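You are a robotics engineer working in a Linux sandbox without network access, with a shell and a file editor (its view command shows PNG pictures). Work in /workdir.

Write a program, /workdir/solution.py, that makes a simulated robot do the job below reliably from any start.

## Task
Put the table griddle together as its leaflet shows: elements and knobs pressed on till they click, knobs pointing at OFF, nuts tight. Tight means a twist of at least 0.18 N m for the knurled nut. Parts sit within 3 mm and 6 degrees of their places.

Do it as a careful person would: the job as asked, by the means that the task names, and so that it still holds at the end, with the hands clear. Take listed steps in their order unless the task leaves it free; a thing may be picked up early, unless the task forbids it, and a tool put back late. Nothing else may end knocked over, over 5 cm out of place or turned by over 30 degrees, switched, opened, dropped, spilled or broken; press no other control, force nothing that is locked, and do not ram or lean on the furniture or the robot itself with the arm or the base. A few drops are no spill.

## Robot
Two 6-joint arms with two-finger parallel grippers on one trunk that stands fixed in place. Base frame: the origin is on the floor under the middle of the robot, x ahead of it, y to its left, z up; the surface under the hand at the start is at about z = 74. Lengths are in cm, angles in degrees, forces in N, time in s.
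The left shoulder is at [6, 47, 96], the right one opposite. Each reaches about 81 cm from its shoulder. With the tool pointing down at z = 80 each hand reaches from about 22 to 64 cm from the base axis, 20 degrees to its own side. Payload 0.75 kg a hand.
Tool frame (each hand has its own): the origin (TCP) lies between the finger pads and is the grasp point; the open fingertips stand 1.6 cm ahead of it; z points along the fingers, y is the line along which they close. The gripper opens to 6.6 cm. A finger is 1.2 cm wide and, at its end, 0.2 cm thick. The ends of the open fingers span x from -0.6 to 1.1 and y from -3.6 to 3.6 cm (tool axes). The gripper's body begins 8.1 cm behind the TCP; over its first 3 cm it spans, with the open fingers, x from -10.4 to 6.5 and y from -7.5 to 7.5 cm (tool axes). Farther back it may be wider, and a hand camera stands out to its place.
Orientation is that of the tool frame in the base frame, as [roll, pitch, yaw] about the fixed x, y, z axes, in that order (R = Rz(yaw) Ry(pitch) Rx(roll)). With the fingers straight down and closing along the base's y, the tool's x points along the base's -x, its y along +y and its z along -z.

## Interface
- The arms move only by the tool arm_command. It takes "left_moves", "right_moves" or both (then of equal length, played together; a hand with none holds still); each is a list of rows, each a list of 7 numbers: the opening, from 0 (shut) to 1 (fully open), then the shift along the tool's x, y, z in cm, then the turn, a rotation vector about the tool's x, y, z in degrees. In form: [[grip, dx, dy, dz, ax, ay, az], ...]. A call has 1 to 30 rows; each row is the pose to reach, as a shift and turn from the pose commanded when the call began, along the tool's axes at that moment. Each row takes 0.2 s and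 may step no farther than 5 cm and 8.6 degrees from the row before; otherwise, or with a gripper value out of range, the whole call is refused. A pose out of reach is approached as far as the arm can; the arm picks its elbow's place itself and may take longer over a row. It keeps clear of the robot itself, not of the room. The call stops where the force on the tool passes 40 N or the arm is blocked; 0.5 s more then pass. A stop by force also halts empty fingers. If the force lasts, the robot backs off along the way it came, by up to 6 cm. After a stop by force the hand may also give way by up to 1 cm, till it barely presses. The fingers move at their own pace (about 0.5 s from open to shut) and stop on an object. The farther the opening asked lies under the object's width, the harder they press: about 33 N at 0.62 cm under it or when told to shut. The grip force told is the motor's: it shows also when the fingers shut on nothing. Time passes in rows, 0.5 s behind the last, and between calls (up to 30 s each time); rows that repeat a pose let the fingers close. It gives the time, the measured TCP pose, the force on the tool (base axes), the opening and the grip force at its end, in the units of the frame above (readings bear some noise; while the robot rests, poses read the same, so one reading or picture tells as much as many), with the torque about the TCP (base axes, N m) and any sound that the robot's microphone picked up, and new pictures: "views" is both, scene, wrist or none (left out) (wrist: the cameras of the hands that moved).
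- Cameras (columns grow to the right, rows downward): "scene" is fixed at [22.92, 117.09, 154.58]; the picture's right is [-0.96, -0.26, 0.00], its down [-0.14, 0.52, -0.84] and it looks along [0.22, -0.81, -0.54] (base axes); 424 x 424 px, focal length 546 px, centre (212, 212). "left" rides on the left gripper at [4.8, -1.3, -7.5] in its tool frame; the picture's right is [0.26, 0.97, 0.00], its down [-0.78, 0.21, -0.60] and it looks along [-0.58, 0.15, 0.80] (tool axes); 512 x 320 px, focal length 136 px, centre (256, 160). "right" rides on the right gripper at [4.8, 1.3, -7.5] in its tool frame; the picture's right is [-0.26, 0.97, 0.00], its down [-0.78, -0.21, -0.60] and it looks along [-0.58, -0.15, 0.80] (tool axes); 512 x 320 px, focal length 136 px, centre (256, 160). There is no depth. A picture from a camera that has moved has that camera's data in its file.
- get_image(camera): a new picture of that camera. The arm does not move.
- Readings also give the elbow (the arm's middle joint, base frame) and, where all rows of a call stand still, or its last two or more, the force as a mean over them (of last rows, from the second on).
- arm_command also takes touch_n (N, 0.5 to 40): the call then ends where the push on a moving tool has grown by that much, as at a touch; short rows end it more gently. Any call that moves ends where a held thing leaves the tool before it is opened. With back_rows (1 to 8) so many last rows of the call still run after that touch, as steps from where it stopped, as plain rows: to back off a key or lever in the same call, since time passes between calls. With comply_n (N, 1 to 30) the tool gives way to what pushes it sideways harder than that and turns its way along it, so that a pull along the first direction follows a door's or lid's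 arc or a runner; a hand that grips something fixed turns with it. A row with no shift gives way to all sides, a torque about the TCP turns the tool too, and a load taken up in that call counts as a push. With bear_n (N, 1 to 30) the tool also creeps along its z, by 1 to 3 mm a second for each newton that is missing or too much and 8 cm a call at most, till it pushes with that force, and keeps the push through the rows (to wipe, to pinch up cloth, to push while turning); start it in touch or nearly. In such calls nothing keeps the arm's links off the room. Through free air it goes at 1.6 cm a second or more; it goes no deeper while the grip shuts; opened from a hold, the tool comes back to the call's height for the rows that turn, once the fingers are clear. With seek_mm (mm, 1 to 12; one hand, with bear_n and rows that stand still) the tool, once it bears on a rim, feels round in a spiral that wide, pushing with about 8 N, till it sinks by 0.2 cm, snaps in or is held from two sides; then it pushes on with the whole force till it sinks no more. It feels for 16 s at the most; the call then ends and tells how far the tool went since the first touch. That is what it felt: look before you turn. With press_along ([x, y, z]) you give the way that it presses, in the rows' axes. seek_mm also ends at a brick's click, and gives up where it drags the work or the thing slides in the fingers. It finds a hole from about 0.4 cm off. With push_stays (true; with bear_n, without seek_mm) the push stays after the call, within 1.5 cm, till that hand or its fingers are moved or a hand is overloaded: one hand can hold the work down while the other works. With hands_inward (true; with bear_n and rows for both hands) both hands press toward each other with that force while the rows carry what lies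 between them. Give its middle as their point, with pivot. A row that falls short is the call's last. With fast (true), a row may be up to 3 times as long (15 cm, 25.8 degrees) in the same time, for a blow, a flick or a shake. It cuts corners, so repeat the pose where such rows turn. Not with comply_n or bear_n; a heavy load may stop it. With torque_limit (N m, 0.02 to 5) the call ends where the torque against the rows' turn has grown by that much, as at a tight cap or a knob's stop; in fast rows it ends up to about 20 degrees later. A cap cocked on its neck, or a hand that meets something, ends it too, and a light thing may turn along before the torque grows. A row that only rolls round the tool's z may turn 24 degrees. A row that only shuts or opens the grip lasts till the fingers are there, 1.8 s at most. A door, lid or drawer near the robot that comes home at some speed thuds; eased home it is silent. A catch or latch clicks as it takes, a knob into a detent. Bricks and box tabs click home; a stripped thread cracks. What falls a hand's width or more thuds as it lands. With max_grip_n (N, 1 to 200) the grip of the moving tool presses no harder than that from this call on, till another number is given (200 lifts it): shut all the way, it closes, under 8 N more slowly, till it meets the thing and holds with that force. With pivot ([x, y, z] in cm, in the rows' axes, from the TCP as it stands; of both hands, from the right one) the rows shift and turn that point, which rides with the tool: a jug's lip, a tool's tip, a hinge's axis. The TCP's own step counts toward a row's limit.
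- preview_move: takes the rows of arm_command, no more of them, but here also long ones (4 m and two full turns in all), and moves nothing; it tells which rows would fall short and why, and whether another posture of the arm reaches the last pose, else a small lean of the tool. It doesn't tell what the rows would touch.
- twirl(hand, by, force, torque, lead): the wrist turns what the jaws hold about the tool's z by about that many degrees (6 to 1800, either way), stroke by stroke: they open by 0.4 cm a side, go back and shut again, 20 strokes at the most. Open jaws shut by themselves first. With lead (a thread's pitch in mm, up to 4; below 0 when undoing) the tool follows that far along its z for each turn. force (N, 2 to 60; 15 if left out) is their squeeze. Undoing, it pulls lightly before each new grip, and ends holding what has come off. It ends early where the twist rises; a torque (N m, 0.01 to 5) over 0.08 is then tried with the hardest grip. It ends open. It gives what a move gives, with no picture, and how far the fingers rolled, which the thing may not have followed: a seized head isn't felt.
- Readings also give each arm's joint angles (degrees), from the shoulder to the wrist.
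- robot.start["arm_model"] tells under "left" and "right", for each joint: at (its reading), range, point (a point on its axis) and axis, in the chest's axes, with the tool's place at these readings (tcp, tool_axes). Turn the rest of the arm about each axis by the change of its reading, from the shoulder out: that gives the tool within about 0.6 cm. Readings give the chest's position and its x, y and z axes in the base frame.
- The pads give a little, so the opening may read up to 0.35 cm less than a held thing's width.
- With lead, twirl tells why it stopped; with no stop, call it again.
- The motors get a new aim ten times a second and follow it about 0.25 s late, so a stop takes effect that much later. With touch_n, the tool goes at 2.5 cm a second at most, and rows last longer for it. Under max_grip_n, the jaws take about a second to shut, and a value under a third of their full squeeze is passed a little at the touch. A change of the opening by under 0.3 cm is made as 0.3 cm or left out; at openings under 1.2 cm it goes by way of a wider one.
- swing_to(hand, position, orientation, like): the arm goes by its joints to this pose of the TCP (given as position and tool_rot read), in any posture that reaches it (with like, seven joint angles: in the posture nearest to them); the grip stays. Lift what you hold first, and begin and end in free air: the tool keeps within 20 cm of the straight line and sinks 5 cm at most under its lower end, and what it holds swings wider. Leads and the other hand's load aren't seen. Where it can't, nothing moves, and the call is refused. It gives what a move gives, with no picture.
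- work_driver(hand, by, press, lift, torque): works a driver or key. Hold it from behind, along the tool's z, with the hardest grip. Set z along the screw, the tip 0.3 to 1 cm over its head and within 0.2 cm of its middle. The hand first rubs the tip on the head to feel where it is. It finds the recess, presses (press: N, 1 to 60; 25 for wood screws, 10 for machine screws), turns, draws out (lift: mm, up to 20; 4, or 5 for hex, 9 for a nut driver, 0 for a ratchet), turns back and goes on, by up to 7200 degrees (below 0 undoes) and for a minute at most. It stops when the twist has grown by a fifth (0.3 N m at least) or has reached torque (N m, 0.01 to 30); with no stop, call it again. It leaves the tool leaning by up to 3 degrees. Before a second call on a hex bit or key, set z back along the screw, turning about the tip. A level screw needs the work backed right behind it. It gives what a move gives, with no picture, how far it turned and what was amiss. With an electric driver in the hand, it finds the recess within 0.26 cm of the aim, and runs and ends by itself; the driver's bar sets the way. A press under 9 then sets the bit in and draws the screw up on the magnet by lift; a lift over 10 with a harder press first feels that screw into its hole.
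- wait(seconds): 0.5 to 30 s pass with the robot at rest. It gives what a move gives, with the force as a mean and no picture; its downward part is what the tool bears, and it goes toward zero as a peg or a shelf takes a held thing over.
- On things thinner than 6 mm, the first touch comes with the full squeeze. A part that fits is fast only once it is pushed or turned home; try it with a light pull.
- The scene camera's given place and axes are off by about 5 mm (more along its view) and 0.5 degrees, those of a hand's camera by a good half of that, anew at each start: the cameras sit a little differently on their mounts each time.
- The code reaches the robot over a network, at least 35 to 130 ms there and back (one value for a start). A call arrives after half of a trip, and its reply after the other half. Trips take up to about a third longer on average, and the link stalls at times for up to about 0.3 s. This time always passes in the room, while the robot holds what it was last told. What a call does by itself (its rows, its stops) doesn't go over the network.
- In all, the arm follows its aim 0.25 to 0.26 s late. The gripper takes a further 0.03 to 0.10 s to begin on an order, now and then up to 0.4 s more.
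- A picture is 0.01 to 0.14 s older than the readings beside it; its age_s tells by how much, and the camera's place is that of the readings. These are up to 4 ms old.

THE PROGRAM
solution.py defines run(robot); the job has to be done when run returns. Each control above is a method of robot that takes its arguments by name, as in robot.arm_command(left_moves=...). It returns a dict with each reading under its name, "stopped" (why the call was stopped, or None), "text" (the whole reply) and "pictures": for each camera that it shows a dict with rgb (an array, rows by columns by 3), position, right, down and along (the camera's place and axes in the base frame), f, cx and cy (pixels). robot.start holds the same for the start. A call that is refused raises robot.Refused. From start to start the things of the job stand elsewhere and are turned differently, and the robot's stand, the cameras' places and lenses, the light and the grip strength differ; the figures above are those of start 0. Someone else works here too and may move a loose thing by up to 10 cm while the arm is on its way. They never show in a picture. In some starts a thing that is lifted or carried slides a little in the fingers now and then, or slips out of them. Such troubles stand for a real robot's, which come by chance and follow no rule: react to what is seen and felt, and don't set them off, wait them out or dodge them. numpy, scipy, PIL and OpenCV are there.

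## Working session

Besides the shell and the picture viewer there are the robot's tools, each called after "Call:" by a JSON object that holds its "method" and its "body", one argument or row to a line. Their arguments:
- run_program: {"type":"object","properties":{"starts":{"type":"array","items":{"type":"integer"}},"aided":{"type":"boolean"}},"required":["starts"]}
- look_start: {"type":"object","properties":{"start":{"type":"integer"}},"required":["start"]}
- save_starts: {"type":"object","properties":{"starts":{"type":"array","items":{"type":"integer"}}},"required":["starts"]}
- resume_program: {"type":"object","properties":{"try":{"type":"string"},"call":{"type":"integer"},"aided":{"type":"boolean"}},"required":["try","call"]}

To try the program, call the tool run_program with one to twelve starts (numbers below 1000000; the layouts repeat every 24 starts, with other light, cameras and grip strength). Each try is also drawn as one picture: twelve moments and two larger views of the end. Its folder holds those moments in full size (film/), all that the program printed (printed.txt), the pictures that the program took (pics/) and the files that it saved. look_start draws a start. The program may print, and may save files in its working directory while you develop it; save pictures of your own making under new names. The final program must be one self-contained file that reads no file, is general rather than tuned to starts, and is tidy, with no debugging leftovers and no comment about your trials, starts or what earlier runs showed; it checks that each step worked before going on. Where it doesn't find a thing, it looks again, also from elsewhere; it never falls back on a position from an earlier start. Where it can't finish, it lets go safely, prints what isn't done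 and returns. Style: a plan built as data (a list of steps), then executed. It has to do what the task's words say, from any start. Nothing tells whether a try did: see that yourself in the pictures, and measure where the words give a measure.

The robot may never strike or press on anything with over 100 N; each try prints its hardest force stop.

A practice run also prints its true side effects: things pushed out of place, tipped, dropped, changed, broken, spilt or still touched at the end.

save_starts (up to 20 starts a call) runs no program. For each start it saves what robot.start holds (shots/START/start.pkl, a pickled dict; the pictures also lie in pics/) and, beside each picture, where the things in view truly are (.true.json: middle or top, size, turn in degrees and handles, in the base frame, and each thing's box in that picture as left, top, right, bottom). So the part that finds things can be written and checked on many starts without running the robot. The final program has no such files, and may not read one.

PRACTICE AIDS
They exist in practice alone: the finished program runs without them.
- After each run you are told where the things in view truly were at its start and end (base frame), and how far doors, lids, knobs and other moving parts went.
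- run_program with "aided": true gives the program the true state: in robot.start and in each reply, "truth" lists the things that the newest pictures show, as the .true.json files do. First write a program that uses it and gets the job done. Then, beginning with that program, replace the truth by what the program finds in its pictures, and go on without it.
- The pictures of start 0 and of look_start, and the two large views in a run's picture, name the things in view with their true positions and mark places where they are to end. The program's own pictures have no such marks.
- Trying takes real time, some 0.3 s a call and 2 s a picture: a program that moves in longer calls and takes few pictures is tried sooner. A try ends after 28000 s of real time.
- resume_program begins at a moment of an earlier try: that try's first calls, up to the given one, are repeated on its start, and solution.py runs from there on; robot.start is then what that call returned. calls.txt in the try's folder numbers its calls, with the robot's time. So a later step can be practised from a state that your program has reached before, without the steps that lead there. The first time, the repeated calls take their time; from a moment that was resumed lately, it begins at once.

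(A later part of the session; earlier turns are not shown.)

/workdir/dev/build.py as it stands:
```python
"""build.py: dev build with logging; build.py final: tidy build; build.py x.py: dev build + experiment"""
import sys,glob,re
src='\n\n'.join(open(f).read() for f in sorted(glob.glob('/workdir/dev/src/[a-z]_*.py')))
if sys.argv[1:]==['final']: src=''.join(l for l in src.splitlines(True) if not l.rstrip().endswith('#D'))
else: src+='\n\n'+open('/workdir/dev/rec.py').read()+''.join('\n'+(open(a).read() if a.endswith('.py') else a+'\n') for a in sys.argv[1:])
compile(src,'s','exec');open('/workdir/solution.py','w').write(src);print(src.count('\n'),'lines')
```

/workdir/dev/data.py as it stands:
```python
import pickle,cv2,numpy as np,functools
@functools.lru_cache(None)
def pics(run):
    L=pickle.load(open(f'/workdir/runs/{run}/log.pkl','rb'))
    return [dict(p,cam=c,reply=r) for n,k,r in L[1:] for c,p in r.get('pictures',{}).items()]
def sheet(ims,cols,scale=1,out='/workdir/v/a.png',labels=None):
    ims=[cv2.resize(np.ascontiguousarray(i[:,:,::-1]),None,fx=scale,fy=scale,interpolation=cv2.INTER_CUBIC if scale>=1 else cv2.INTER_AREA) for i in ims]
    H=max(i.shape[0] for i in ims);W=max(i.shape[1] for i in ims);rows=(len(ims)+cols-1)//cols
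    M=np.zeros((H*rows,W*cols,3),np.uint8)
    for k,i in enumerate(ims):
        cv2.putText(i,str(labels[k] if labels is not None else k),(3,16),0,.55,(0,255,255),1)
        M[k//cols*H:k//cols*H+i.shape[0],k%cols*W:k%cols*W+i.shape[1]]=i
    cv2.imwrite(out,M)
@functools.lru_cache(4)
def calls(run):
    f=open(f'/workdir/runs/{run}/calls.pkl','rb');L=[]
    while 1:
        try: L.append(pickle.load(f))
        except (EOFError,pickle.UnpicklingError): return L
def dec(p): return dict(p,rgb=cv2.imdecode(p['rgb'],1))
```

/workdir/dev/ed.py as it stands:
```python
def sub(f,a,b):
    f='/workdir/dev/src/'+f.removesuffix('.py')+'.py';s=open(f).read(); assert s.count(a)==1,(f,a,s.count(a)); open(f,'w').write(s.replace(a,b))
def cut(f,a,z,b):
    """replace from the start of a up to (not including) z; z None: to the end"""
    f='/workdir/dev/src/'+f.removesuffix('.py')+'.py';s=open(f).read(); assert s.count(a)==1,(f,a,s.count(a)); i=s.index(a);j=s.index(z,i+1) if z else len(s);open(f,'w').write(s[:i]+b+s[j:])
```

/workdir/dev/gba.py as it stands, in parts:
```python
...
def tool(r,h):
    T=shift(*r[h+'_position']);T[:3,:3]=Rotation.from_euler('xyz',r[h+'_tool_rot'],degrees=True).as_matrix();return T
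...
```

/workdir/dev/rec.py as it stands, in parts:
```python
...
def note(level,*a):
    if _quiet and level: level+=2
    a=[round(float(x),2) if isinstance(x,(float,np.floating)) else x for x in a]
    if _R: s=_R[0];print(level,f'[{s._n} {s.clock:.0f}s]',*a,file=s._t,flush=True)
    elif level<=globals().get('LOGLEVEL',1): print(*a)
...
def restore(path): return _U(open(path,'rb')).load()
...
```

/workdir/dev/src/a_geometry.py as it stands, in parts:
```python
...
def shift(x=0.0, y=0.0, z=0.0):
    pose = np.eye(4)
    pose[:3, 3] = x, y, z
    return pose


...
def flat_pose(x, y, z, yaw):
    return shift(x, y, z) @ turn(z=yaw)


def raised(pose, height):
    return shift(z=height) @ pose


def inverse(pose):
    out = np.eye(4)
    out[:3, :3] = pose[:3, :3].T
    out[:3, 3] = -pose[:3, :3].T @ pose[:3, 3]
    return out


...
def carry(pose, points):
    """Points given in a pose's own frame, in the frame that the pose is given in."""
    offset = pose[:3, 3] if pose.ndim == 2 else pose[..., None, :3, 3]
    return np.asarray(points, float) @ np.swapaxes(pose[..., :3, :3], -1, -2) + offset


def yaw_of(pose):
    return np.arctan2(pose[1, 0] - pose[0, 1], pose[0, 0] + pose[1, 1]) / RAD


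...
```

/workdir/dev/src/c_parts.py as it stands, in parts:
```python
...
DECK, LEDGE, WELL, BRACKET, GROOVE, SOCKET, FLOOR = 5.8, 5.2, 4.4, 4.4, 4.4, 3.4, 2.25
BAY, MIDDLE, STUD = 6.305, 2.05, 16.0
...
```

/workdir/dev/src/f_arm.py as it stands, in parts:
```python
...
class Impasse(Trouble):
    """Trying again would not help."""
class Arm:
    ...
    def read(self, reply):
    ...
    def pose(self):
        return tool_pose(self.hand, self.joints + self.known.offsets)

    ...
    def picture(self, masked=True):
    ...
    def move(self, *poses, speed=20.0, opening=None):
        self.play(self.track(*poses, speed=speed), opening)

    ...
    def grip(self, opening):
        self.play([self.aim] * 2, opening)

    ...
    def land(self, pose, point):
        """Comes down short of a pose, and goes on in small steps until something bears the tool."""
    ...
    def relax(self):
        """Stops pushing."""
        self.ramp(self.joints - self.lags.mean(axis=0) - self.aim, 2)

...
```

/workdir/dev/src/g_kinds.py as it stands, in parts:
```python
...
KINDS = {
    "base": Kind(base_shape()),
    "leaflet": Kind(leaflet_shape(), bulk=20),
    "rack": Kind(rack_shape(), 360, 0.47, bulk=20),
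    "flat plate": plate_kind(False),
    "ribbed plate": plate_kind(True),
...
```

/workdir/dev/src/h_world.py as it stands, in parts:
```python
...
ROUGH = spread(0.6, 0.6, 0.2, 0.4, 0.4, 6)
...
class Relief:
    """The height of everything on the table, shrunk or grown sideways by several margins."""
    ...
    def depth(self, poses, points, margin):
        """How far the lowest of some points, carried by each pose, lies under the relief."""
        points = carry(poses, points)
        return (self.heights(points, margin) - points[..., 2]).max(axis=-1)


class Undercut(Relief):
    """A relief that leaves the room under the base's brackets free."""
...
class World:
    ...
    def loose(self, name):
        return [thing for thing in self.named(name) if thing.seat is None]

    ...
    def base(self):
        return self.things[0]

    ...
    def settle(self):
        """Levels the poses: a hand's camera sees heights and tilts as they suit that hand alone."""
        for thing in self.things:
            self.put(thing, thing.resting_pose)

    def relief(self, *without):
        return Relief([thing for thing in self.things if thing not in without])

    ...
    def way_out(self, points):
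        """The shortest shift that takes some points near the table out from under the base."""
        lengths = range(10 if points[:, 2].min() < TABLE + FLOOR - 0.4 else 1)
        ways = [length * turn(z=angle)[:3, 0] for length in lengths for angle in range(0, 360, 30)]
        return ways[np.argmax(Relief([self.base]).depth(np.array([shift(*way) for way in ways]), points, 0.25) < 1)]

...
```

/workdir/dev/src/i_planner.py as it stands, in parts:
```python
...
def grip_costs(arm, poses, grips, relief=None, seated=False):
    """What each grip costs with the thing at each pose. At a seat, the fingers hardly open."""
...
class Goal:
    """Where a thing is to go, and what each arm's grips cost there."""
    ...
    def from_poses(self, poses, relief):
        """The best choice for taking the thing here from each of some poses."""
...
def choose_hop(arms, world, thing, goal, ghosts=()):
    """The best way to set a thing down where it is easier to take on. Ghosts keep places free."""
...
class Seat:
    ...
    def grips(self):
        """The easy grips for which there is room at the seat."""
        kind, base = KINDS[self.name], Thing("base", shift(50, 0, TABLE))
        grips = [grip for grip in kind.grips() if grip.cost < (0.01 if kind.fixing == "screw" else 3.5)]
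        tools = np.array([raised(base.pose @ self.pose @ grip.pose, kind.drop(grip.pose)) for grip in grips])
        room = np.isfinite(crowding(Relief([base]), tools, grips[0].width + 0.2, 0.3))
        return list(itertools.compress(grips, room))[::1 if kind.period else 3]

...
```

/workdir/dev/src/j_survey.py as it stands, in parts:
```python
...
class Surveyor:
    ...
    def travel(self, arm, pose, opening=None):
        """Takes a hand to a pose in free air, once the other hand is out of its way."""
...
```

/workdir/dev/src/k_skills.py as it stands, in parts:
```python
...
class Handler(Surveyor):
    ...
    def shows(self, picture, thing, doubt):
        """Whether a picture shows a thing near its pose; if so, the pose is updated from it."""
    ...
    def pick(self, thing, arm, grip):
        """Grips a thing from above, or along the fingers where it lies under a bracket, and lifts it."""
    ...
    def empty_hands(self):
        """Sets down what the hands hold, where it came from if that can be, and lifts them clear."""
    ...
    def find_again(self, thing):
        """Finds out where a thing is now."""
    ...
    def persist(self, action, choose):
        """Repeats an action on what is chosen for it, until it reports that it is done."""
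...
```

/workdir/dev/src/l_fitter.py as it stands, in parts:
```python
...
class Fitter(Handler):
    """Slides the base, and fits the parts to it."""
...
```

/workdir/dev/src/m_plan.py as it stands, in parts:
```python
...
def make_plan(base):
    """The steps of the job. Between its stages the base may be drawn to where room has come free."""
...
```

```bash
cd /workdir/dev; python - <<'E'
from ed import *
sub('h_world','TABLE + FLOOR - 0.4 else 1','TABLE + 1.6 else 1')
E
cat > x_under.py <<'E'
LAST=3
def _under(self,name,seat):
    w=self.world;base=w.base;rng=np.random.default_rng(int(abs(w.corner[1,3])*1000));f=np.sign(base.pose[1,0])
    for name,x in (('knob',17.5),('knurled nut',17.2),('side handle',18.3)):
        w.settle();things=w.loose(name);K=KINDS[name];others=Relief(w.things[1:]);under=Undercut(w.things)
        for k in range(60):
            spot=base.pose@flat_pose(f*x*(1 if k<40 else -1),MIDDLE+rng.uniform(-3,3),0,rng.uniform(0,360))
            if others.depth(spot,K.shape.samples[:,:3],2.0)>0.05: continue
            goal=Goal(self.arms,K,spot,under,[0]);goal.poses=spot[None]
            for a in list(goal.options):
                G=[g for g in K.grips() if np.isfinite(grip_costs(a,[spot],[g],under)[0,0])]
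                if G: goal.options[a]=G,grip_costs(a,[spot],G,under)[0]
                else: del goal.options[a]
            if goal.options and min(goal.from_poses([t.pose],w.relief(t))[0].cost for t in things)<99: break
        else: note(0,'BENCH no spot',name);continue
        thing,c=min(((t,goal.from_poses([t.pose],w.relief(t))[0]) for t in things),key=lambda o:o[1].cost);arm=c.arm
        note(0,'BENCH under',name,spot[:3,3],yaw_of(spot))
        if 'OFF' in globals(): continue
        try:
            self.pick(thing,arm,c.grip);tool=spot@inverse(arm.held);up=tool[:3,2]/tool[2,2]
            self.travel(arm,shift(*8*up)@tool);self.shows(arm.picture(),base,ROUGH)
            out=1.5*w.way_out(carry(spot,K.shape.samples[:,:3]))
            arm.move(shift(*out)@raised(tool,7),shift(*out)@raised(tool,.7),raised(tool,.7),speed=5);arm.land(tool,arm.held[:3,3])
            thing.pose=arm.pose@arm.held;arm.relax();arm.grip(arm.width+1);arm.load=None;arm.move(shift(*7*up)@arm.pose,speed=6)
            note(0,'BENCH set',thing.pose[:3,3],carry(inverse(base.pose),thing.middle))
            thing.pose=shift(-2,2,4)@thing.pose;thing.posture=None
            self.find_again(thing);note(0,'BENCH yaw',yaw_of(thing.pose))
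            s=[a for _,_,a in make_plan(base) if a and a[0]==name][0][1]
            def ch():
                c=choose_hop(self.arms,w,thing,self.goal(name,s))
                if not c.arm: raise Impasse('no hop')
                return thing,c
            self.persist(self.hop,ch);note(0,'BENCH OK',name)
        except Trouble as e:
            note(0,'BENCH trouble',e)
            with suppress(Trouble): self.empty_hands()
Fitter.fit=_under
E
cat > t11.py <<'E'
from lib import *
LOGLEVEL=0;OFF=1
exec(open('x_under.py').read())
for s in (91,93,96,98,99,100):
    print(s);F=restore(f'/workdir/runs/040_start{s}/state_2.pkl')[0];_under(F,0,0)
E
time python t11.py; python build.py x_under.py
```

```text
91
BENCH under knob [43.   20.53 74.  ] -83.13
BENCH under knurled nut [38.23 20.22 74.  ] 28.8
BENCH no spot side handle
93
BENCH under knob [41.27 13.55 74.  ] 28.97
BENCH under knurled nut [40.64 13.08 74.  ] 19.61
BENCH no spot side handle
96
BENCH under knob [39.71 12.72 74.  ] -145.92
BENCH under knurled nut [40.78 12.99 74.  ] -32.58
BENCH under side handle [42.45 15.21 74.  ] 123.37
98
BENCH no spot knob
BENCH under knurled nut [33.92 11.13 74.  ] 9.33
BENCH no spot side handle
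99
BENCH under knob [28.06  4.96 74.  ] 26.98
BENCH under knurled nut [27.13  4.07 74.  ] -151.69
BENCH under side handle [26.82  5.17 74.  ] 166.76
100
BENCH under knob [33.07 19.55 74.  ] -67.0
BENCH under knurled nut [36.27 20.75 74.  ] -93.22
BENCH no spot side handle
3081 lines
real	0m3.839s
user	0m3.640s
sys	0m0.148s
```

Call:
{"method": "run_program", "body": {
  "starts": [93,96,99,100],
  "aided": true
}}

```text
start 93: the program ran to its end; ended at 1112 s after 630 calls; force stops 0; side effects: tg pin block was pushed out of place; picture: runs/042_start93/film.png
truly, at the start (base frame, cm): griddle base middle [54.3, 0.8, 77.5], turned -87.0 degrees; long splash guard middle [48.2, -37.4, 77.7], turned -3.0 degrees; grease cup middle [34.9, -16.5, 75.4], turned 110.0 degrees; ceramic rest middle [60.3, -27.3, 74.6], turned -102.0 degrees; ribbed plate middle [38.8, 27.0, 75.3], turned -91.0 degrees; lock pin middle [39.4, -0.8, 75.5], turned 91.0 degrees; side handle middle [34.7, 39.5, 74.7], turned -138.0 degrees; short splash guard middle [40.4, -40.3, 77.7], turned -3.0 degrees; ceramic rest middle [71.1, -39.1, 74.6], turned 150.0 degrees; flat plate middle [54.8, 27.0, 75.3], turned -89.0 degrees; lock pin middle [39.8, 7.6, 75.5], turned 178.0 degrees; side handle middle [48.6, 38.8, 74.7], turned -82.0 degrees; short splash guard middle [55.7, -41.0, 77.7], turned -3.0 degrees; heating element middle [38.4, -28.0, 74.7], turned 173.0 degrees; knurled nut middle [63.6, 41.0, 74.6], turned -72.0 degrees; heating element middle [50.6, -27.4, 74.7], turned -91.0 degrees
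truly, at the end (base frame, cm): griddle base middle [40.1, -4.4, 77.5], turned -85.0 degrees; long splash guard middle [48.0, -37.5, 77.7], turned -3.0 degrees; grease cup middle [65.8, -31.9, 75.4], turned 102.0 degrees; ceramic rest middle [60.3, -27.3, 74.6], turned -102.0 degrees; ribbed plate middle [38.8, 27.0, 75.3], turned -91.0 degrees; lock pin middle [57.7, -22.4, 75.5], turned -20.0 degrees; side handle middle [34.7, 39.5, 74.7], turned -138.0 degrees; short splash guard middle [40.2, -40.2, 77.7], turned -3.0 degrees; ceramic rest middle [71.1, -39.1, 74.6], turned 150.0 degrees; flat plate middle [54.8, 27.0, 75.3], turned -89.0 degrees; lock pin middle [33.3, 12.9, 74.8], turned 131.0 degrees; side handle middle [50.6, 41.1, 74.7], turned -79.0 degrees; short splash guard middle [55.5, -41.1, 77.7], turned -3.0 degrees; heating element middle [38.4, -28.0, 74.7], turned 173.0 degrees; knurled nut middle [63.6, 41.0, 74.6], turned -72.0 degrees; heating element middle [50.6, -27.4, 74.7], turned -91.0 degrees
Trying again: the hand does not get to its place
Trying again: the knurled nut is not seen where it should be
Trying again: the knurled nut is not seen where it should be
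Trying again: the fingers missed the knurled nut
Trying again: the fingers missed the knurled nut

start 96: the program ran to its end; ended at 512 s after 296 calls; force stops 0; side effects: tg pin block was pushed out of place; picture: runs/042_start96/film.png
truly, at the start (base frame, cm): griddle base middle [54.6, 4.5, 77.5], turned -93.0 degrees; long splash guard middle [44.6, -33.0, 77.7], turned 0.0 degrees; grease cup middle [34.1, -10.5, 75.4], turned -49.0 degrees; ceramic rest middle [60.4, -23.4, 74.6], turned -99.0 degrees; ribbed plate middle [40.1, 30.3, 75.3], turned -90.0 degrees; lock pin middle [30.9, -19.2, 75.5], turned -19.0 degrees; side handle middle [36.7, 42.8, 74.7], turned 61.0 degrees; short splash guard middle [36.9, -36.2, 77.7], turned 0.0 degrees; ceramic rest middle [67.8, -20.8, 74.6], turned 11.0 degrees; flat plate middle [54.3, 34.0, 75.3], turned -88.0 degrees; lock pin middle [39.9, 2.9, 75.5], turned -12.0 degrees; side handle middle [78.0, 41.8, 74.7], turned 113.0 degrees; short splash guard middle [52.3, -36.2, 77.7], turned 0.0 degrees; heating element middle [39.1, -22.0, 74.7], turned -89.0 degrees; knurled nut middle [64.1, 40.1, 74.6], turned -107.0 degrees; heating element middle [51.3, -24.0, 74.7], turned -97.0 degrees
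truly, at the end (base frame, cm): griddle base middle [47.5, -2.4, 77.5], turned -60.0 degrees; long splash guard middle [44.6, -33.0, 77.7], turned 0.0 degrees; grease cup middle [34.1, -10.5, 75.4], turned -49.0 degrees; ceramic rest middle [60.4, -23.4, 74.6], turned -99.0 degrees; ribbed plate middle [40.1, 30.3, 75.3], turned -90.0 degrees; lock pin middle [30.9, -19.2, 75.5], turned -19.0 degrees; side handle middle [36.7, 42.8, 74.7], turned 61.0 degrees; short splash guard middle [36.9, -36.2, 77.7], turned 0.0 degrees; ceramic rest middle [67.8, -20.8, 74.6], turned 11.0 degrees; flat plate middle [54.3, 34.0, 75.3], turned -88.0 degrees; side handle middle [78.0, 41.8, 74.7], turned 113.0 degrees; short splash guard middle [52.3, -36.2, 77.7], turned 0.0 degrees; heating element middle [39.1, -22.0, 74.7], turned -89.0 degrees; knurled nut middle [54.0, 23.6, 74.6], turned -97.0 degrees; heating element middle [51.3, -24.0, 74.7], turned -97.0 degrees; knurled nut middle [74.6, 35.1, 74.6], turned 6.0 degrees

start 99: the program ran to its end; ended at 894 s after 501 calls; force stops 1, the hardest at 45 N; side effects: tg pin block was pushed out of place; picture: runs/042_start99/film.png
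truly, at the start (base frame, cm): griddle base middle [54.7, -11.6, 77.5], turned 90.0 degrees; long splash guard middle [40.1, -45.5, 77.7], turned -4.0 degrees; grease cup middle [34.0, -26.7, 75.4], turned -61.0 degrees; ceramic rest middle [64.4, -32.5, 74.6], turned 17.0 degrees; ribbed plate middle [37.8, 16.2, 75.3], turned -167.0 degrees; lock pin middle [36.3, 0.6, 75.5], turned -153.0 degrees; side handle middle [36.4, 28.3, 74.7], turned -94.0 degrees; short splash guard middle [32.2, -48.1, 77.7], turned -4.0 degrees; ceramic rest middle [72.0, -41.3, 74.6], turned 84.0 degrees; flat plate middle [53.8, 15.9, 75.3], turned 180.0 degrees; lock pin middle [27.1, -1.4, 75.5], turned -99.0 degrees; side handle middle [48.4, 28.9, 74.7], turned 78.0 degrees; short splash guard middle [47.5, -49.3, 77.7], turned -4.0 degrees; heating element middle [32.7, -36.4, 74.7], turned -90.0 degrees; knurled nut middle [67.6, 31.8, 74.6], turned 43.0 degrees; heating element middle [45.5, -36.4, 74.7], turned -90.0 degrees
truly, at the end (base frame, cm): griddle base middle [39.1, -9.0, 77.5], turned 119.0 degrees; long splash guard middle [40.1, -45.5, 77.7], turned -4.0 degrees; grease cup middle [55.2, -36.1, 75.4], turned -69.0 degrees; ceramic rest middle [64.4, -32.5, 74.6], turned 17.0 degrees; ribbed plate middle [37.8, 16.2, 75.3], turned -167.0 degrees; lock pin middle [37.2, -31.3, 75.5], turned 132.0 degrees; side handle middle [36.4, 28.3, 74.7], turned -94.0 degrees; short splash guard middle [32.2, -48.1, 77.7], turned -4.0 degrees; ceramic rest middle [72.0, -41.3, 74.6], turned 84.0 degrees; flat plate middle [53.8, 15.9, 75.3], turned 180.0 degrees; lock pin middle [25.3, -18.0, 75.5], turned -135.0 degrees; side handle middle [48.4, 28.9, 74.7], turned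 78.0 degrees; short splash guard middle [47.5, -49.3, 77.7], turned -4.0 degrees; heating element middle [32.7, -36.4, 74.7], turned -90.0 degrees; knurled nut middle [67.6, 31.8, 74.6], turned 43.0 degrees; heating element middle [45.5, -36.4, 74.7], turned -90.0 degrees

start 100: the program ran to its end; ended at 764 s after 457 calls; force stops 1, the hardest at 48 N; side effects: tg pin block was pushed out of place; picture: runs/042_start100/film.png
truly, at the start (base frame, cm): griddle base middle [51.2, 10.8, 77.5], turned -92.0 degrees; long splash guard middle [42.8, -27.4, 77.7], turned 2.0 degrees; grease cup middle [28.5, -7.8, 75.4], turned 161.0 degrees; ceramic rest middle [66.3, -23.8, 74.6], turned 3.0 degrees; ribbed plate middle [33.8, 37.5, 75.3], turned -85.0 degrees; lock pin middle [36.6, -9.3, 75.5], turned -134.0 degrees; side handle middle [31.4, 49.1, 74.7], turned -89.0 degrees; short splash guard middle [35.3, -30.9, 77.7], turned 2.0 degrees; ceramic rest middle [61.1, -17.6, 74.6], turned -120.0 degrees; flat plate middle [51.1, 37.0, 75.3], turned -95.0 degrees; lock pin middle [31.1, 12.1, 75.5], turned -84.0 degrees; side handle middle [43.2, 49.7, 74.7], turned -90.0 degrees; short splash guard middle [50.6, -30.3, 77.7], turned 2.0 degrees; heating element middle [32.8, -18.5, 74.7], turned -99.0 degrees; knurled nut middle [61.4, 47.4, 74.6], turned 16.0 degrees; heating element middle [50.6, -17.4, 74.7], turned -80.0 degrees
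truly, at the end (base frame, cm): griddle base middle [39.0, 3.4, 77.5], turned -64.0 degrees; long splash guard middle [42.8, -27.4, 77.7], turned 2.0 degrees; grease cup middle [63.0, -30.3, 75.4], turned 170.0 degrees; ceramic rest middle [66.3, -23.8, 74.6], turned 3.0 degrees; ribbed plate middle [33.8, 37.5, 75.3], turned -85.0 degrees; lock pin middle [59.2, -12.2, 75.5], turned 167.0 degrees; side handle middle [31.4, 49.1, 74.7], turned -89.0 degrees; short splash guard middle [35.3, -30.9, 77.7], turned 2.0 degrees; ceramic rest middle [61.1, -17.6, 74.6], turned -120.0 degrees; flat plate middle [51.1, 37.0, 75.3], turned -95.0 degrees; lock pin middle [39.4, 26.9, 74.8], turned 132.0 degrees; side handle middle [43.2, 49.7, 74.7], turned -90.0 degrees; short splash guard middle [50.6, -30.3, 77.7], turned 2.0 degrees; heating element middle [32.8, -18.5, 74.7], turned -99.0 degrees; knurled nut middle [61.4, 47.4, 74.6], turned 16.0 degrees; heating element middle [50.6, -17.4, 74.7], turned -80.0 degrees
Trying again: the arm stopped (stopped in row 23 (left hand): the force on the tool passed its limit at 48 N (the readings are from after the stop); the commanded pose is now the measured one)
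```

```bash
cd /workdir/dev; python build.py; for r in 93 96 99 100; do echo == $r; awk '/== step 2 /{f=1} f' ../runs/042_start$r/log.txt | grep -h "BENCH\|FOUND\|WAY OUT\|TIP\|TROUBLE\|examine\|gripped\|SAID\|STOPP" | tr -s ' ' | cut -c1-140; done
```

```text
3043 lines
== 93
0 [259 434s] BENCH under knob [40.76 13.12 74. ] 2.63
1 [265 443s] gripped 0.89 of 0.9 [ 0.11 -0.09 -0.03 0.03 -0.02 -0.29]
0 [281 469s] BENCH set [41.49 14.38 73.95] [-18.56 3.76 0.97]
1 [291 488s] examine [(0.66, 41.7, 14.5, 75.1, 0), (0.6, 41.5, 14.5, 75.0, 1)]
0 [291 488s] FOUND knob [41.66 14.5 74. ] 0.04 
0 [291 488s] BENCH yaw 4.39
1 [297 500s] gripped 0.89 of 0.9 [ 0.02 0.08 -0.03 -0.12 0.11 0.23]
0 [297 500s] WAY OUT [1. 1.73 0. ]
0 [313 521s] BENCH OK knob
0 [313 521s] BENCH under knurled nut [40.38 12.96 74. ] -85.86
1 [319 533s] gripped 2.48 of 2.54 [-0.03 0. -0.11 -0.09 -0.32 -0.11]
0 [332 557s] BENCH set [40.44 13.05 74.07] [-17.23 2.64 0.79]
1 [345 585s] examine [(0.29, 36.6, -19.6, 80.5, 0), (0.23, 37.0, -19.6, 79.6, 34), (0.24, 36.6, -22.6, 79.1, 0), (0.39, 35.4, -24.7, 75.4, 2
1 [352 603s] examine [(0.29, 43.6, 3.1, 77.0, 0), (0.33, 43.9, 3.2, 77.0, 17)]
1 [358 615s] examine [(0.4, 45.6, 10.3, 79.7, 90), (0.3, 45.3, 10.5, 79.6, 88)]
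1 [383 659s] examine [(0.28, 36.8, -21.5, 79.7, 90), (0.47, 37.1, -26.0, 77.2, 132), (0.32, 34.2, -23.8, 79.4, 0), (0.38, 35.5, -24.6, 74.9,
1 [387 671s] examine [(0.42, 26.6, -31.3, 75.3, 90), (0.34, 26.6, -32.1, 73.1, 88)]
1 [393 683s] examine [(0.31, 32.0, -19.9, 80.9, 90), (0.3, 28.1, -17.8, 80.0, 103)]
1 [417 723s] examine [(0.52, 63.9, -46.0, 75.3, 90), (0.51, 64.2, -46.0, 74.5, 73), (0.34, 63.6, -45.8, 74.8, 0), (0.32, 61.9, -47.5, 75.3, 
1 [423 737s] examine [(0.44, 46.1, -30.3, 75.2, 90), (0.43, 46.8, -30.4, 74.6, 113)]
1 [427 744s] examine [(0.35, 32.8, -45.7, 74.7, 0), (0.3, 32.9, -45.6, 74.4, 2)]
1 [453 790s] examine [(0.6, 63.5, -45.2, 75.2, 90), (0.57, 63.3, -45.3, 74.7, 82), (0.34, 63.4, -45.8, 74.7, 0), (0.32, 63.6, -46.0, 74.6, 2
0 [453 790s] FOUND knurled nut [ 63.53 -45.88 75.25] 90.16 
0 [453 790s] BENCH yaw 89.16
0 [458 804s] TROUBLE the hand does not get to its place
1 [473 832s] examine [(0.51, 63.8, -46.1, 75.3, 90), (0.51, 64.2, -45.9, 74.5, 72)]
1 [479 845s] examine [(0.27, 58.4, -29.5, 74.8, 0), (0.29, 59.1, -29.6, 74.4, 28)]
1 [485 858s] examine [(0.0, 53.5, -45.8, 74.7, 0), (-0.06, 53.6, -47.8, 76.2, 55)]
1 [509 894s] examine [(0.58, 63.1, -45.1, 75.3, 90), (0.58, 63.3, -45.4, 74.6, 85)]
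0 [509 894s] FOUND knurled nut [ 63.1 -45.85 75.26] 90.1 
0 [511 899s] TROUBLE the knurled nut is not seen where it should be
1 [523 920s] examine [(0.51, 63.8, -46.1, 75.2, 90), (0.52, 64.2, -45.9, 74.6, 72)]
1 [547 958s] examine [(0.57, 63.1, -45.1, 75.3, 90), (0.57, 63.3, -45.3, 74.8, 84)]
0 [547 958s] FOUND knurled nut [ 63.28 -46.01 74.75] 83.59 slanted
0 [551 965s] TROUBLE the knurled nut is not seen where it should be
1 [566 990s] examine [(0.54, 63.8, -46.1, 75.2, 90), (0.46, 64.2, -46.0, 74.5, 69)]
0 [566 990s] FOUND knurled nut [ 63.05 -46.12 75.19] 89.98 
1 [574 1012s] gripped 0.26 of 2.54 [ 0.19 -0.42 0.07 0.06 0.53 0.07]
0 [574 1012s] TROUBLE the fingers missed the knurled nut
1 [607 1062s] examine [(0.54, 63.5, -45.8, 75.2, 90), (0.57, 63.4, -46.0, 74.6, 83)]
0 [607 1062s] FOUND knurled nut [ 63.42 -46.7 74.53] 83.24 slanted
1 [615 1085s] gripped 0.26 of 2.54 [ 0.08 0.27 0.48 -1.03 0.2 -0.66]
0 [615 1085s] TROUBLE the fingers missed the knurled nut
1 [630 1112s] examine [(0.54, 62.9, -45.7, 75.2, 90), (0.57, 63.2, -45.8, 74.3, 84)]
0 [630 1112s] FOUND knurled nut [ 63.19 -46.5 74.26] 84.35 slanted
0 [630 1112s] BENCH trouble no hop
0 [630 1112s] BENCH no spot side handle
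== 96
0 [197 332s] BENCH under knob [39.7 12.65 74. ] -145.76
1 [203 344s] gripped 0.88 of 0.9 [-0.03 -0.05 -0.07 0.01 0.03 0.05]
0 [215 368s] BENCH set [39.67 13.51 74.13] [-18.03 1.4 1.22]
1 [225 387s] examine [(0.66, 39.7, 13.5, 75.1, 0), (0.61, 39.6, 13.6, 75.1, 1)]
0 [225 387s] FOUND knob [39.71 13.58 73.98] 0.01 
0 [225 387s] BENCH yaw -148.19
1 [231 401s] gripped 0.88 of 0.9 [-0.15 -0.04 -0.09 -0.04 -0.4 -0.14]
0 [231 401s] WAY OUT [0. 2. 0.]
0 [248 422s] BENCH OK knob
0 [248 422s] BENCH under knurled nut [41.66 13.62 74. ] -22.08
1 [254 433s] gripped 2.44 of 2.54 [ 0.11 0.13 -0.03 -0.3 0. -0.15]
0 [265 454s] BENCH set [41.53 14.57 74.08] [-18.08 3.54 0.78]
1 [275 472s] examine [(0.81, 41.6, 14.5, 74.8, 0), (0.76, 41.7, 14.5, 74.6, 6)]
0 [275 472s] FOUND knurled nut [41.58 14.55 74.04] 0.08 
0 [275 472s] BENCH yaw -0.0
1 [282 493s] gripped 2.45 of 2.54 [ 0.2 -0.01 -0.01 0.2 0.08 0.1 ]
0 [282 493s] WAY OUT [0. 2. 0.]
0 [296 511s] BENCH OK knurled nut
0 [296 511s] BENCH no spot side handle
== 99
0 [273 439s] BENCH under knob [28.2 4.9 74. ] 26.65
1 [279 451s] gripped 0.89 of 0.9 [ 0.02 -0.05 -0.02 -0. 0.19 -0.11]
0 [299 480s] BENCH set [27.41 5.91 74.52] [18.64 3.11 1.66]
1 [313 514s] examine [(0.28, 42.3, -13.1, 77.4, 0), (0.25, 40.1, -10.6, 76.7, 40), (0.3, 43.2, -11.2, 80.8, 0), (0.29, 45.3, -11.8, 78.3, 14
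1 [318 529s] examine [(0.36, 27.8, 4.8, 75.1, 0), (0.34, 27.3, 5.1, 75.0, 59)]
1 [324 540s] examine [(0.36, 24.4, -0.3, 79.4, 0), (0.31, 25.1, -1.0, 77.8, 5), (0.32, 24.2, 1.0, 80.9, 0), (0.29, 24.5, -0.0, 81.6, 26)]
1 [349 588s] examine [(0.0, 39.4, -5.9, 77.3, 0), (0.2, 39.6, -6.9, 77.4, 5), (0.29, 40.7, -6.5, 79.5, 0), (0.24, 41.1, -6.2, 79.4, 27)]
1 [355 601s] examine [(0.29, 40.1, -26.2, 80.9, 0), (0.23, 39.7, -25.7, 80.3, 31), (0.28, 40.1, -25.7, 81.0, 0), (0.22, 39.8, -24.7, 81.2, 3
1 [361 616s] examine [(0.26, 44.7, -13.6, 77.4, 0), (0.29, 42.8, -11.9, 76.0, 34), (0.33, 44.8, -10.9, 79.4, 0), (0.28, 44.8, -10.4, 78.7, 4
1 [385 658s] examine [(0.29, 44.8, -10.4, 79.4, 0), (0.25, 44.7, -8.7, 79.3, 38), (0.26, 43.5, -12.9, 80.9, 0), (0.26, 42.3, -13.4, 79.3, 53
1 [391 675s] examine [(0.37, 24.9, -0.5, 81.0, 0), (0.27, 24.8, 0.4, 81.0, 25), (0.0, 25.1, -0.7, 79.5, 0), (0.25, 24.8, 0.4, 80.4, 18)]
1 [397 688s] examine [(0.3, 31.8, -6.1, 77.3, 0), (0.25, 33.1, -7.8, 76.9, 31)]
1 [423 736s] examine [(0.35, 44.4, -11.2, 79.4, 0), (0.31, 44.7, -10.3, 78.6, 56), (0.33, 43.4, -9.9, 81.0, 0), (0.28, 43.3, -9.9, 80.2, 49)
1 [429 752s] examine [(0.41, 43.3, -5.2, 79.5, 0), (0.32, 43.5, -5.6, 79.4, 35), (0.33, 41.0, -5.6, 80.8, 0), (0.26, 40.2, -5.2, 80.8, 33)]
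1 [435 766s] examine [(0.3, 31.7, -5.3, 77.3, 0), (0.24, 33.3, -8.3, 77.5, 37)]
1 [459 808s] examine [(0.35, 44.3, -11.2, 79.5, 0), (0.32, 44.8, -10.1, 78.6, 51), (0.32, 42.9, -10.5, 80.9, 0), (0.24, 44.5, -9.3, 78.7, 12
1 [465 822s] examine [(0.34, 39.9, -5.9, 80.9, 0), (0.26, 40.7, -6.2, 80.6, 5), (0.3, 40.5, -7.4, 79.5, 0), (0.25, 41.9, -7.7, 78.5, 39)]
1 [471 836s] examine [(0.3, 31.7, -6.2, 77.2, 0), (0.25, 33.7, -8.6, 77.0, 36)]
0 [471 836s] BENCH trouble the knob was not found again
0 [471 836s] BENCH under knurled nut [30.41 6.01 74. ] 82.05
1 [478 855s] gripped 2.48 of 2.54 [ 0.02 -0.05 0.05 0.04 -0.15 0.01]
1 [484 871s] SAID arm_command stopped in row 9 (left hand): the force on the tool passed its limit at 45 N (the readings are from after the 
0 [484 871s] BENCH trouble the arm stopped (stopped in row 9 (left hand): the force on the tool passed its limit at 45 N (the readings are f
0 [501 894s] BENCH no spot side handle
== 100
0 [321 486s] BENCH under knob [33.2 19.54 74. ] -67.28
1 [327 496s] gripped 3.07 of 3.13 [-0.1 -0.03 -0.04 0.02 -0.2 -0.11]
0 [340 518s] BENCH set [33.16 20.34 74.04] [-18.33 1.9 1.13]
1 [349 538s] examine [(0.66, 33.2, 20.4, 75.0, 0), (0.59, 33.4, 20.3, 74.6, 2)]
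0 [349 538s] FOUND knob [33.15 20.39 73.9 ] 0.03 
0 [349 538s] BENCH yaw -64.42
1 [354 551s] SAID arm_command stopped in row 23 (left hand): the force on the tool passed its limit at 48 N (the readings are from after the
0 [354 551s] TROUBLE the arm stopped (stopped in row 23 (left hand): the force on the tool passed its limit at 48 N (the readings are from a
1 [366 571s] examine [(0.66, 33.2, 20.4, 75.0, 0), (0.6, 33.3, 20.4, 74.9, 1)]
0 [366 571s] FOUND knob [33.14 20.4 73.92] 0.02 
1 [373 589s] gripped 3.07 of 3.13 [-0.05 -0.12 0.03 0.15 0.1 0.29]
0 [373 589s] WAY OUT [0. 2. 0.]
0 [388 609s] BENCH OK knob
0 [388 609s] BENCH under knurled nut [36.51 20.67 74. ] -93.42
1 [396 628s] gripped 2.47 of 2.54 [-0.06 0.08 -0.02 -0.1 -0.15 0.33]
0 [409 655s] BENCH set [36.84 20.92 74.13] [-17.22 5.45 0.79]
1 [420 685s] examine [(0.33, 40.8, -5.6, 76.9, 0), (0.25, 40.8, -5.7, 76.4, 23), (0.41, 39.1, -3.4, 79.7, 90), (0.34, 40.9, -5.7, 77.8, 113)
1 [426 703s] examine [(0.43, 39.4, -2.8, 77.4, 90), (0.52, 39.6, -1.3, 75.9, 75), (0.23, 41.0, -2.0, 80.6, 0), (0.17, 40.9, -2.8, 81.6, 22),
1 [433 723s] examine [(0.24, 35.7, 7.5, 80.5, 0), (0.32, 36.3, 4.6, 79.4, 64), (0.23, 34.5, 8.3, 79.1, 0), (0.31, 36.4, 4.4, 79.2, 62), (0.2
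1 [457 764s] examine [(0.34, 36.5, 2.2, 77.6, 90), (0.39, 36.0, 6.0, 76.2, 109), (0.29, 36.4, 5.1, 76.9, 0), (0.78, 36.2, 6.1, 76.1, 72), (0
0 [457 764s] FOUND knurled nut [35.64 5.84 75.85] 71.69 slanted
0 [457 764s] BENCH yaw -3.83
0 [457 764s] BENCH trouble no hop
0 [457 764s] BENCH no spot side handle
```

```bash
cd /workdir/dev; ls; wc -l src/*.py ../solution.py; ls ../runs | tail -20
```

```text
aims.py
ba0.py
base0.py
basefit.py
bf0.pkl
bf1.pkl
bf2.pkl
bf2.py
bf3.py
build.py
cams0.pkl
cams1.pkl
checks.py
data.py
det.py
det2.py
det3.py
det4.py
det_24.pkl
det_6.pkl
e.py
e1.py
ed.py
err1.py
err2.py
film.py
fing.pkl
fing.py
fing2.pkl
fing2.py
fr1.py
fr2.py
fr3.py
gba.py
kin0.py
lag.npy
lagfit.py
lg.sh
lib.py
mkworlds.py
o1
o2
parts2.py
parts_ba.py
path.py
pba.py
pecks.py
pk.py
plantest.py
pt.sh
pushsim.py
rack_ba.py
rec.py
refit.py
show.py
sl.py
src
src_bak1
src_bak2
src_bak3
src_bak4
src_bak5
stats.py
t.py
t1.py
t10.py
t11.py
t2.py
t3.py
t3b.py
t4.py
t5.py
t6.py
t7.py
t8.py
t9.py
t_a.py
tr.sh
w
where.py
x_block.py
x_body.py
x_dith.py
x_fix.py
x_nut.py
x_s.py
x_servo.py
x_stair.py
x_survey.py
x_under.py
   105 src/a_geometry.py
   111 src/b_shape.py
    67 src/c_hand.py
   162 src/c_parts.py
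   353 src/d_vision.py
   111 src/e_kinematics.py
   286 src/f_arm.py
   142 src/g_kinds.py
   269 src/h_world.py
   217 src/i_planner.py
   235 src/j_survey.py
   314 src/k_skills.py
   518 src/l_fitter.py
    56 src/m_plan.py
  3043 ../solution.py
  5989 total
040_start100
040_start76
040_start90
040_start91
040_start92
040_start93
040_start94
040_start95
040_start96
040_start97
040_start98
040_start99
041_start91
041_start94
041_start95
041_start97
042_start100
042_start93
042_start96
042_start99
```

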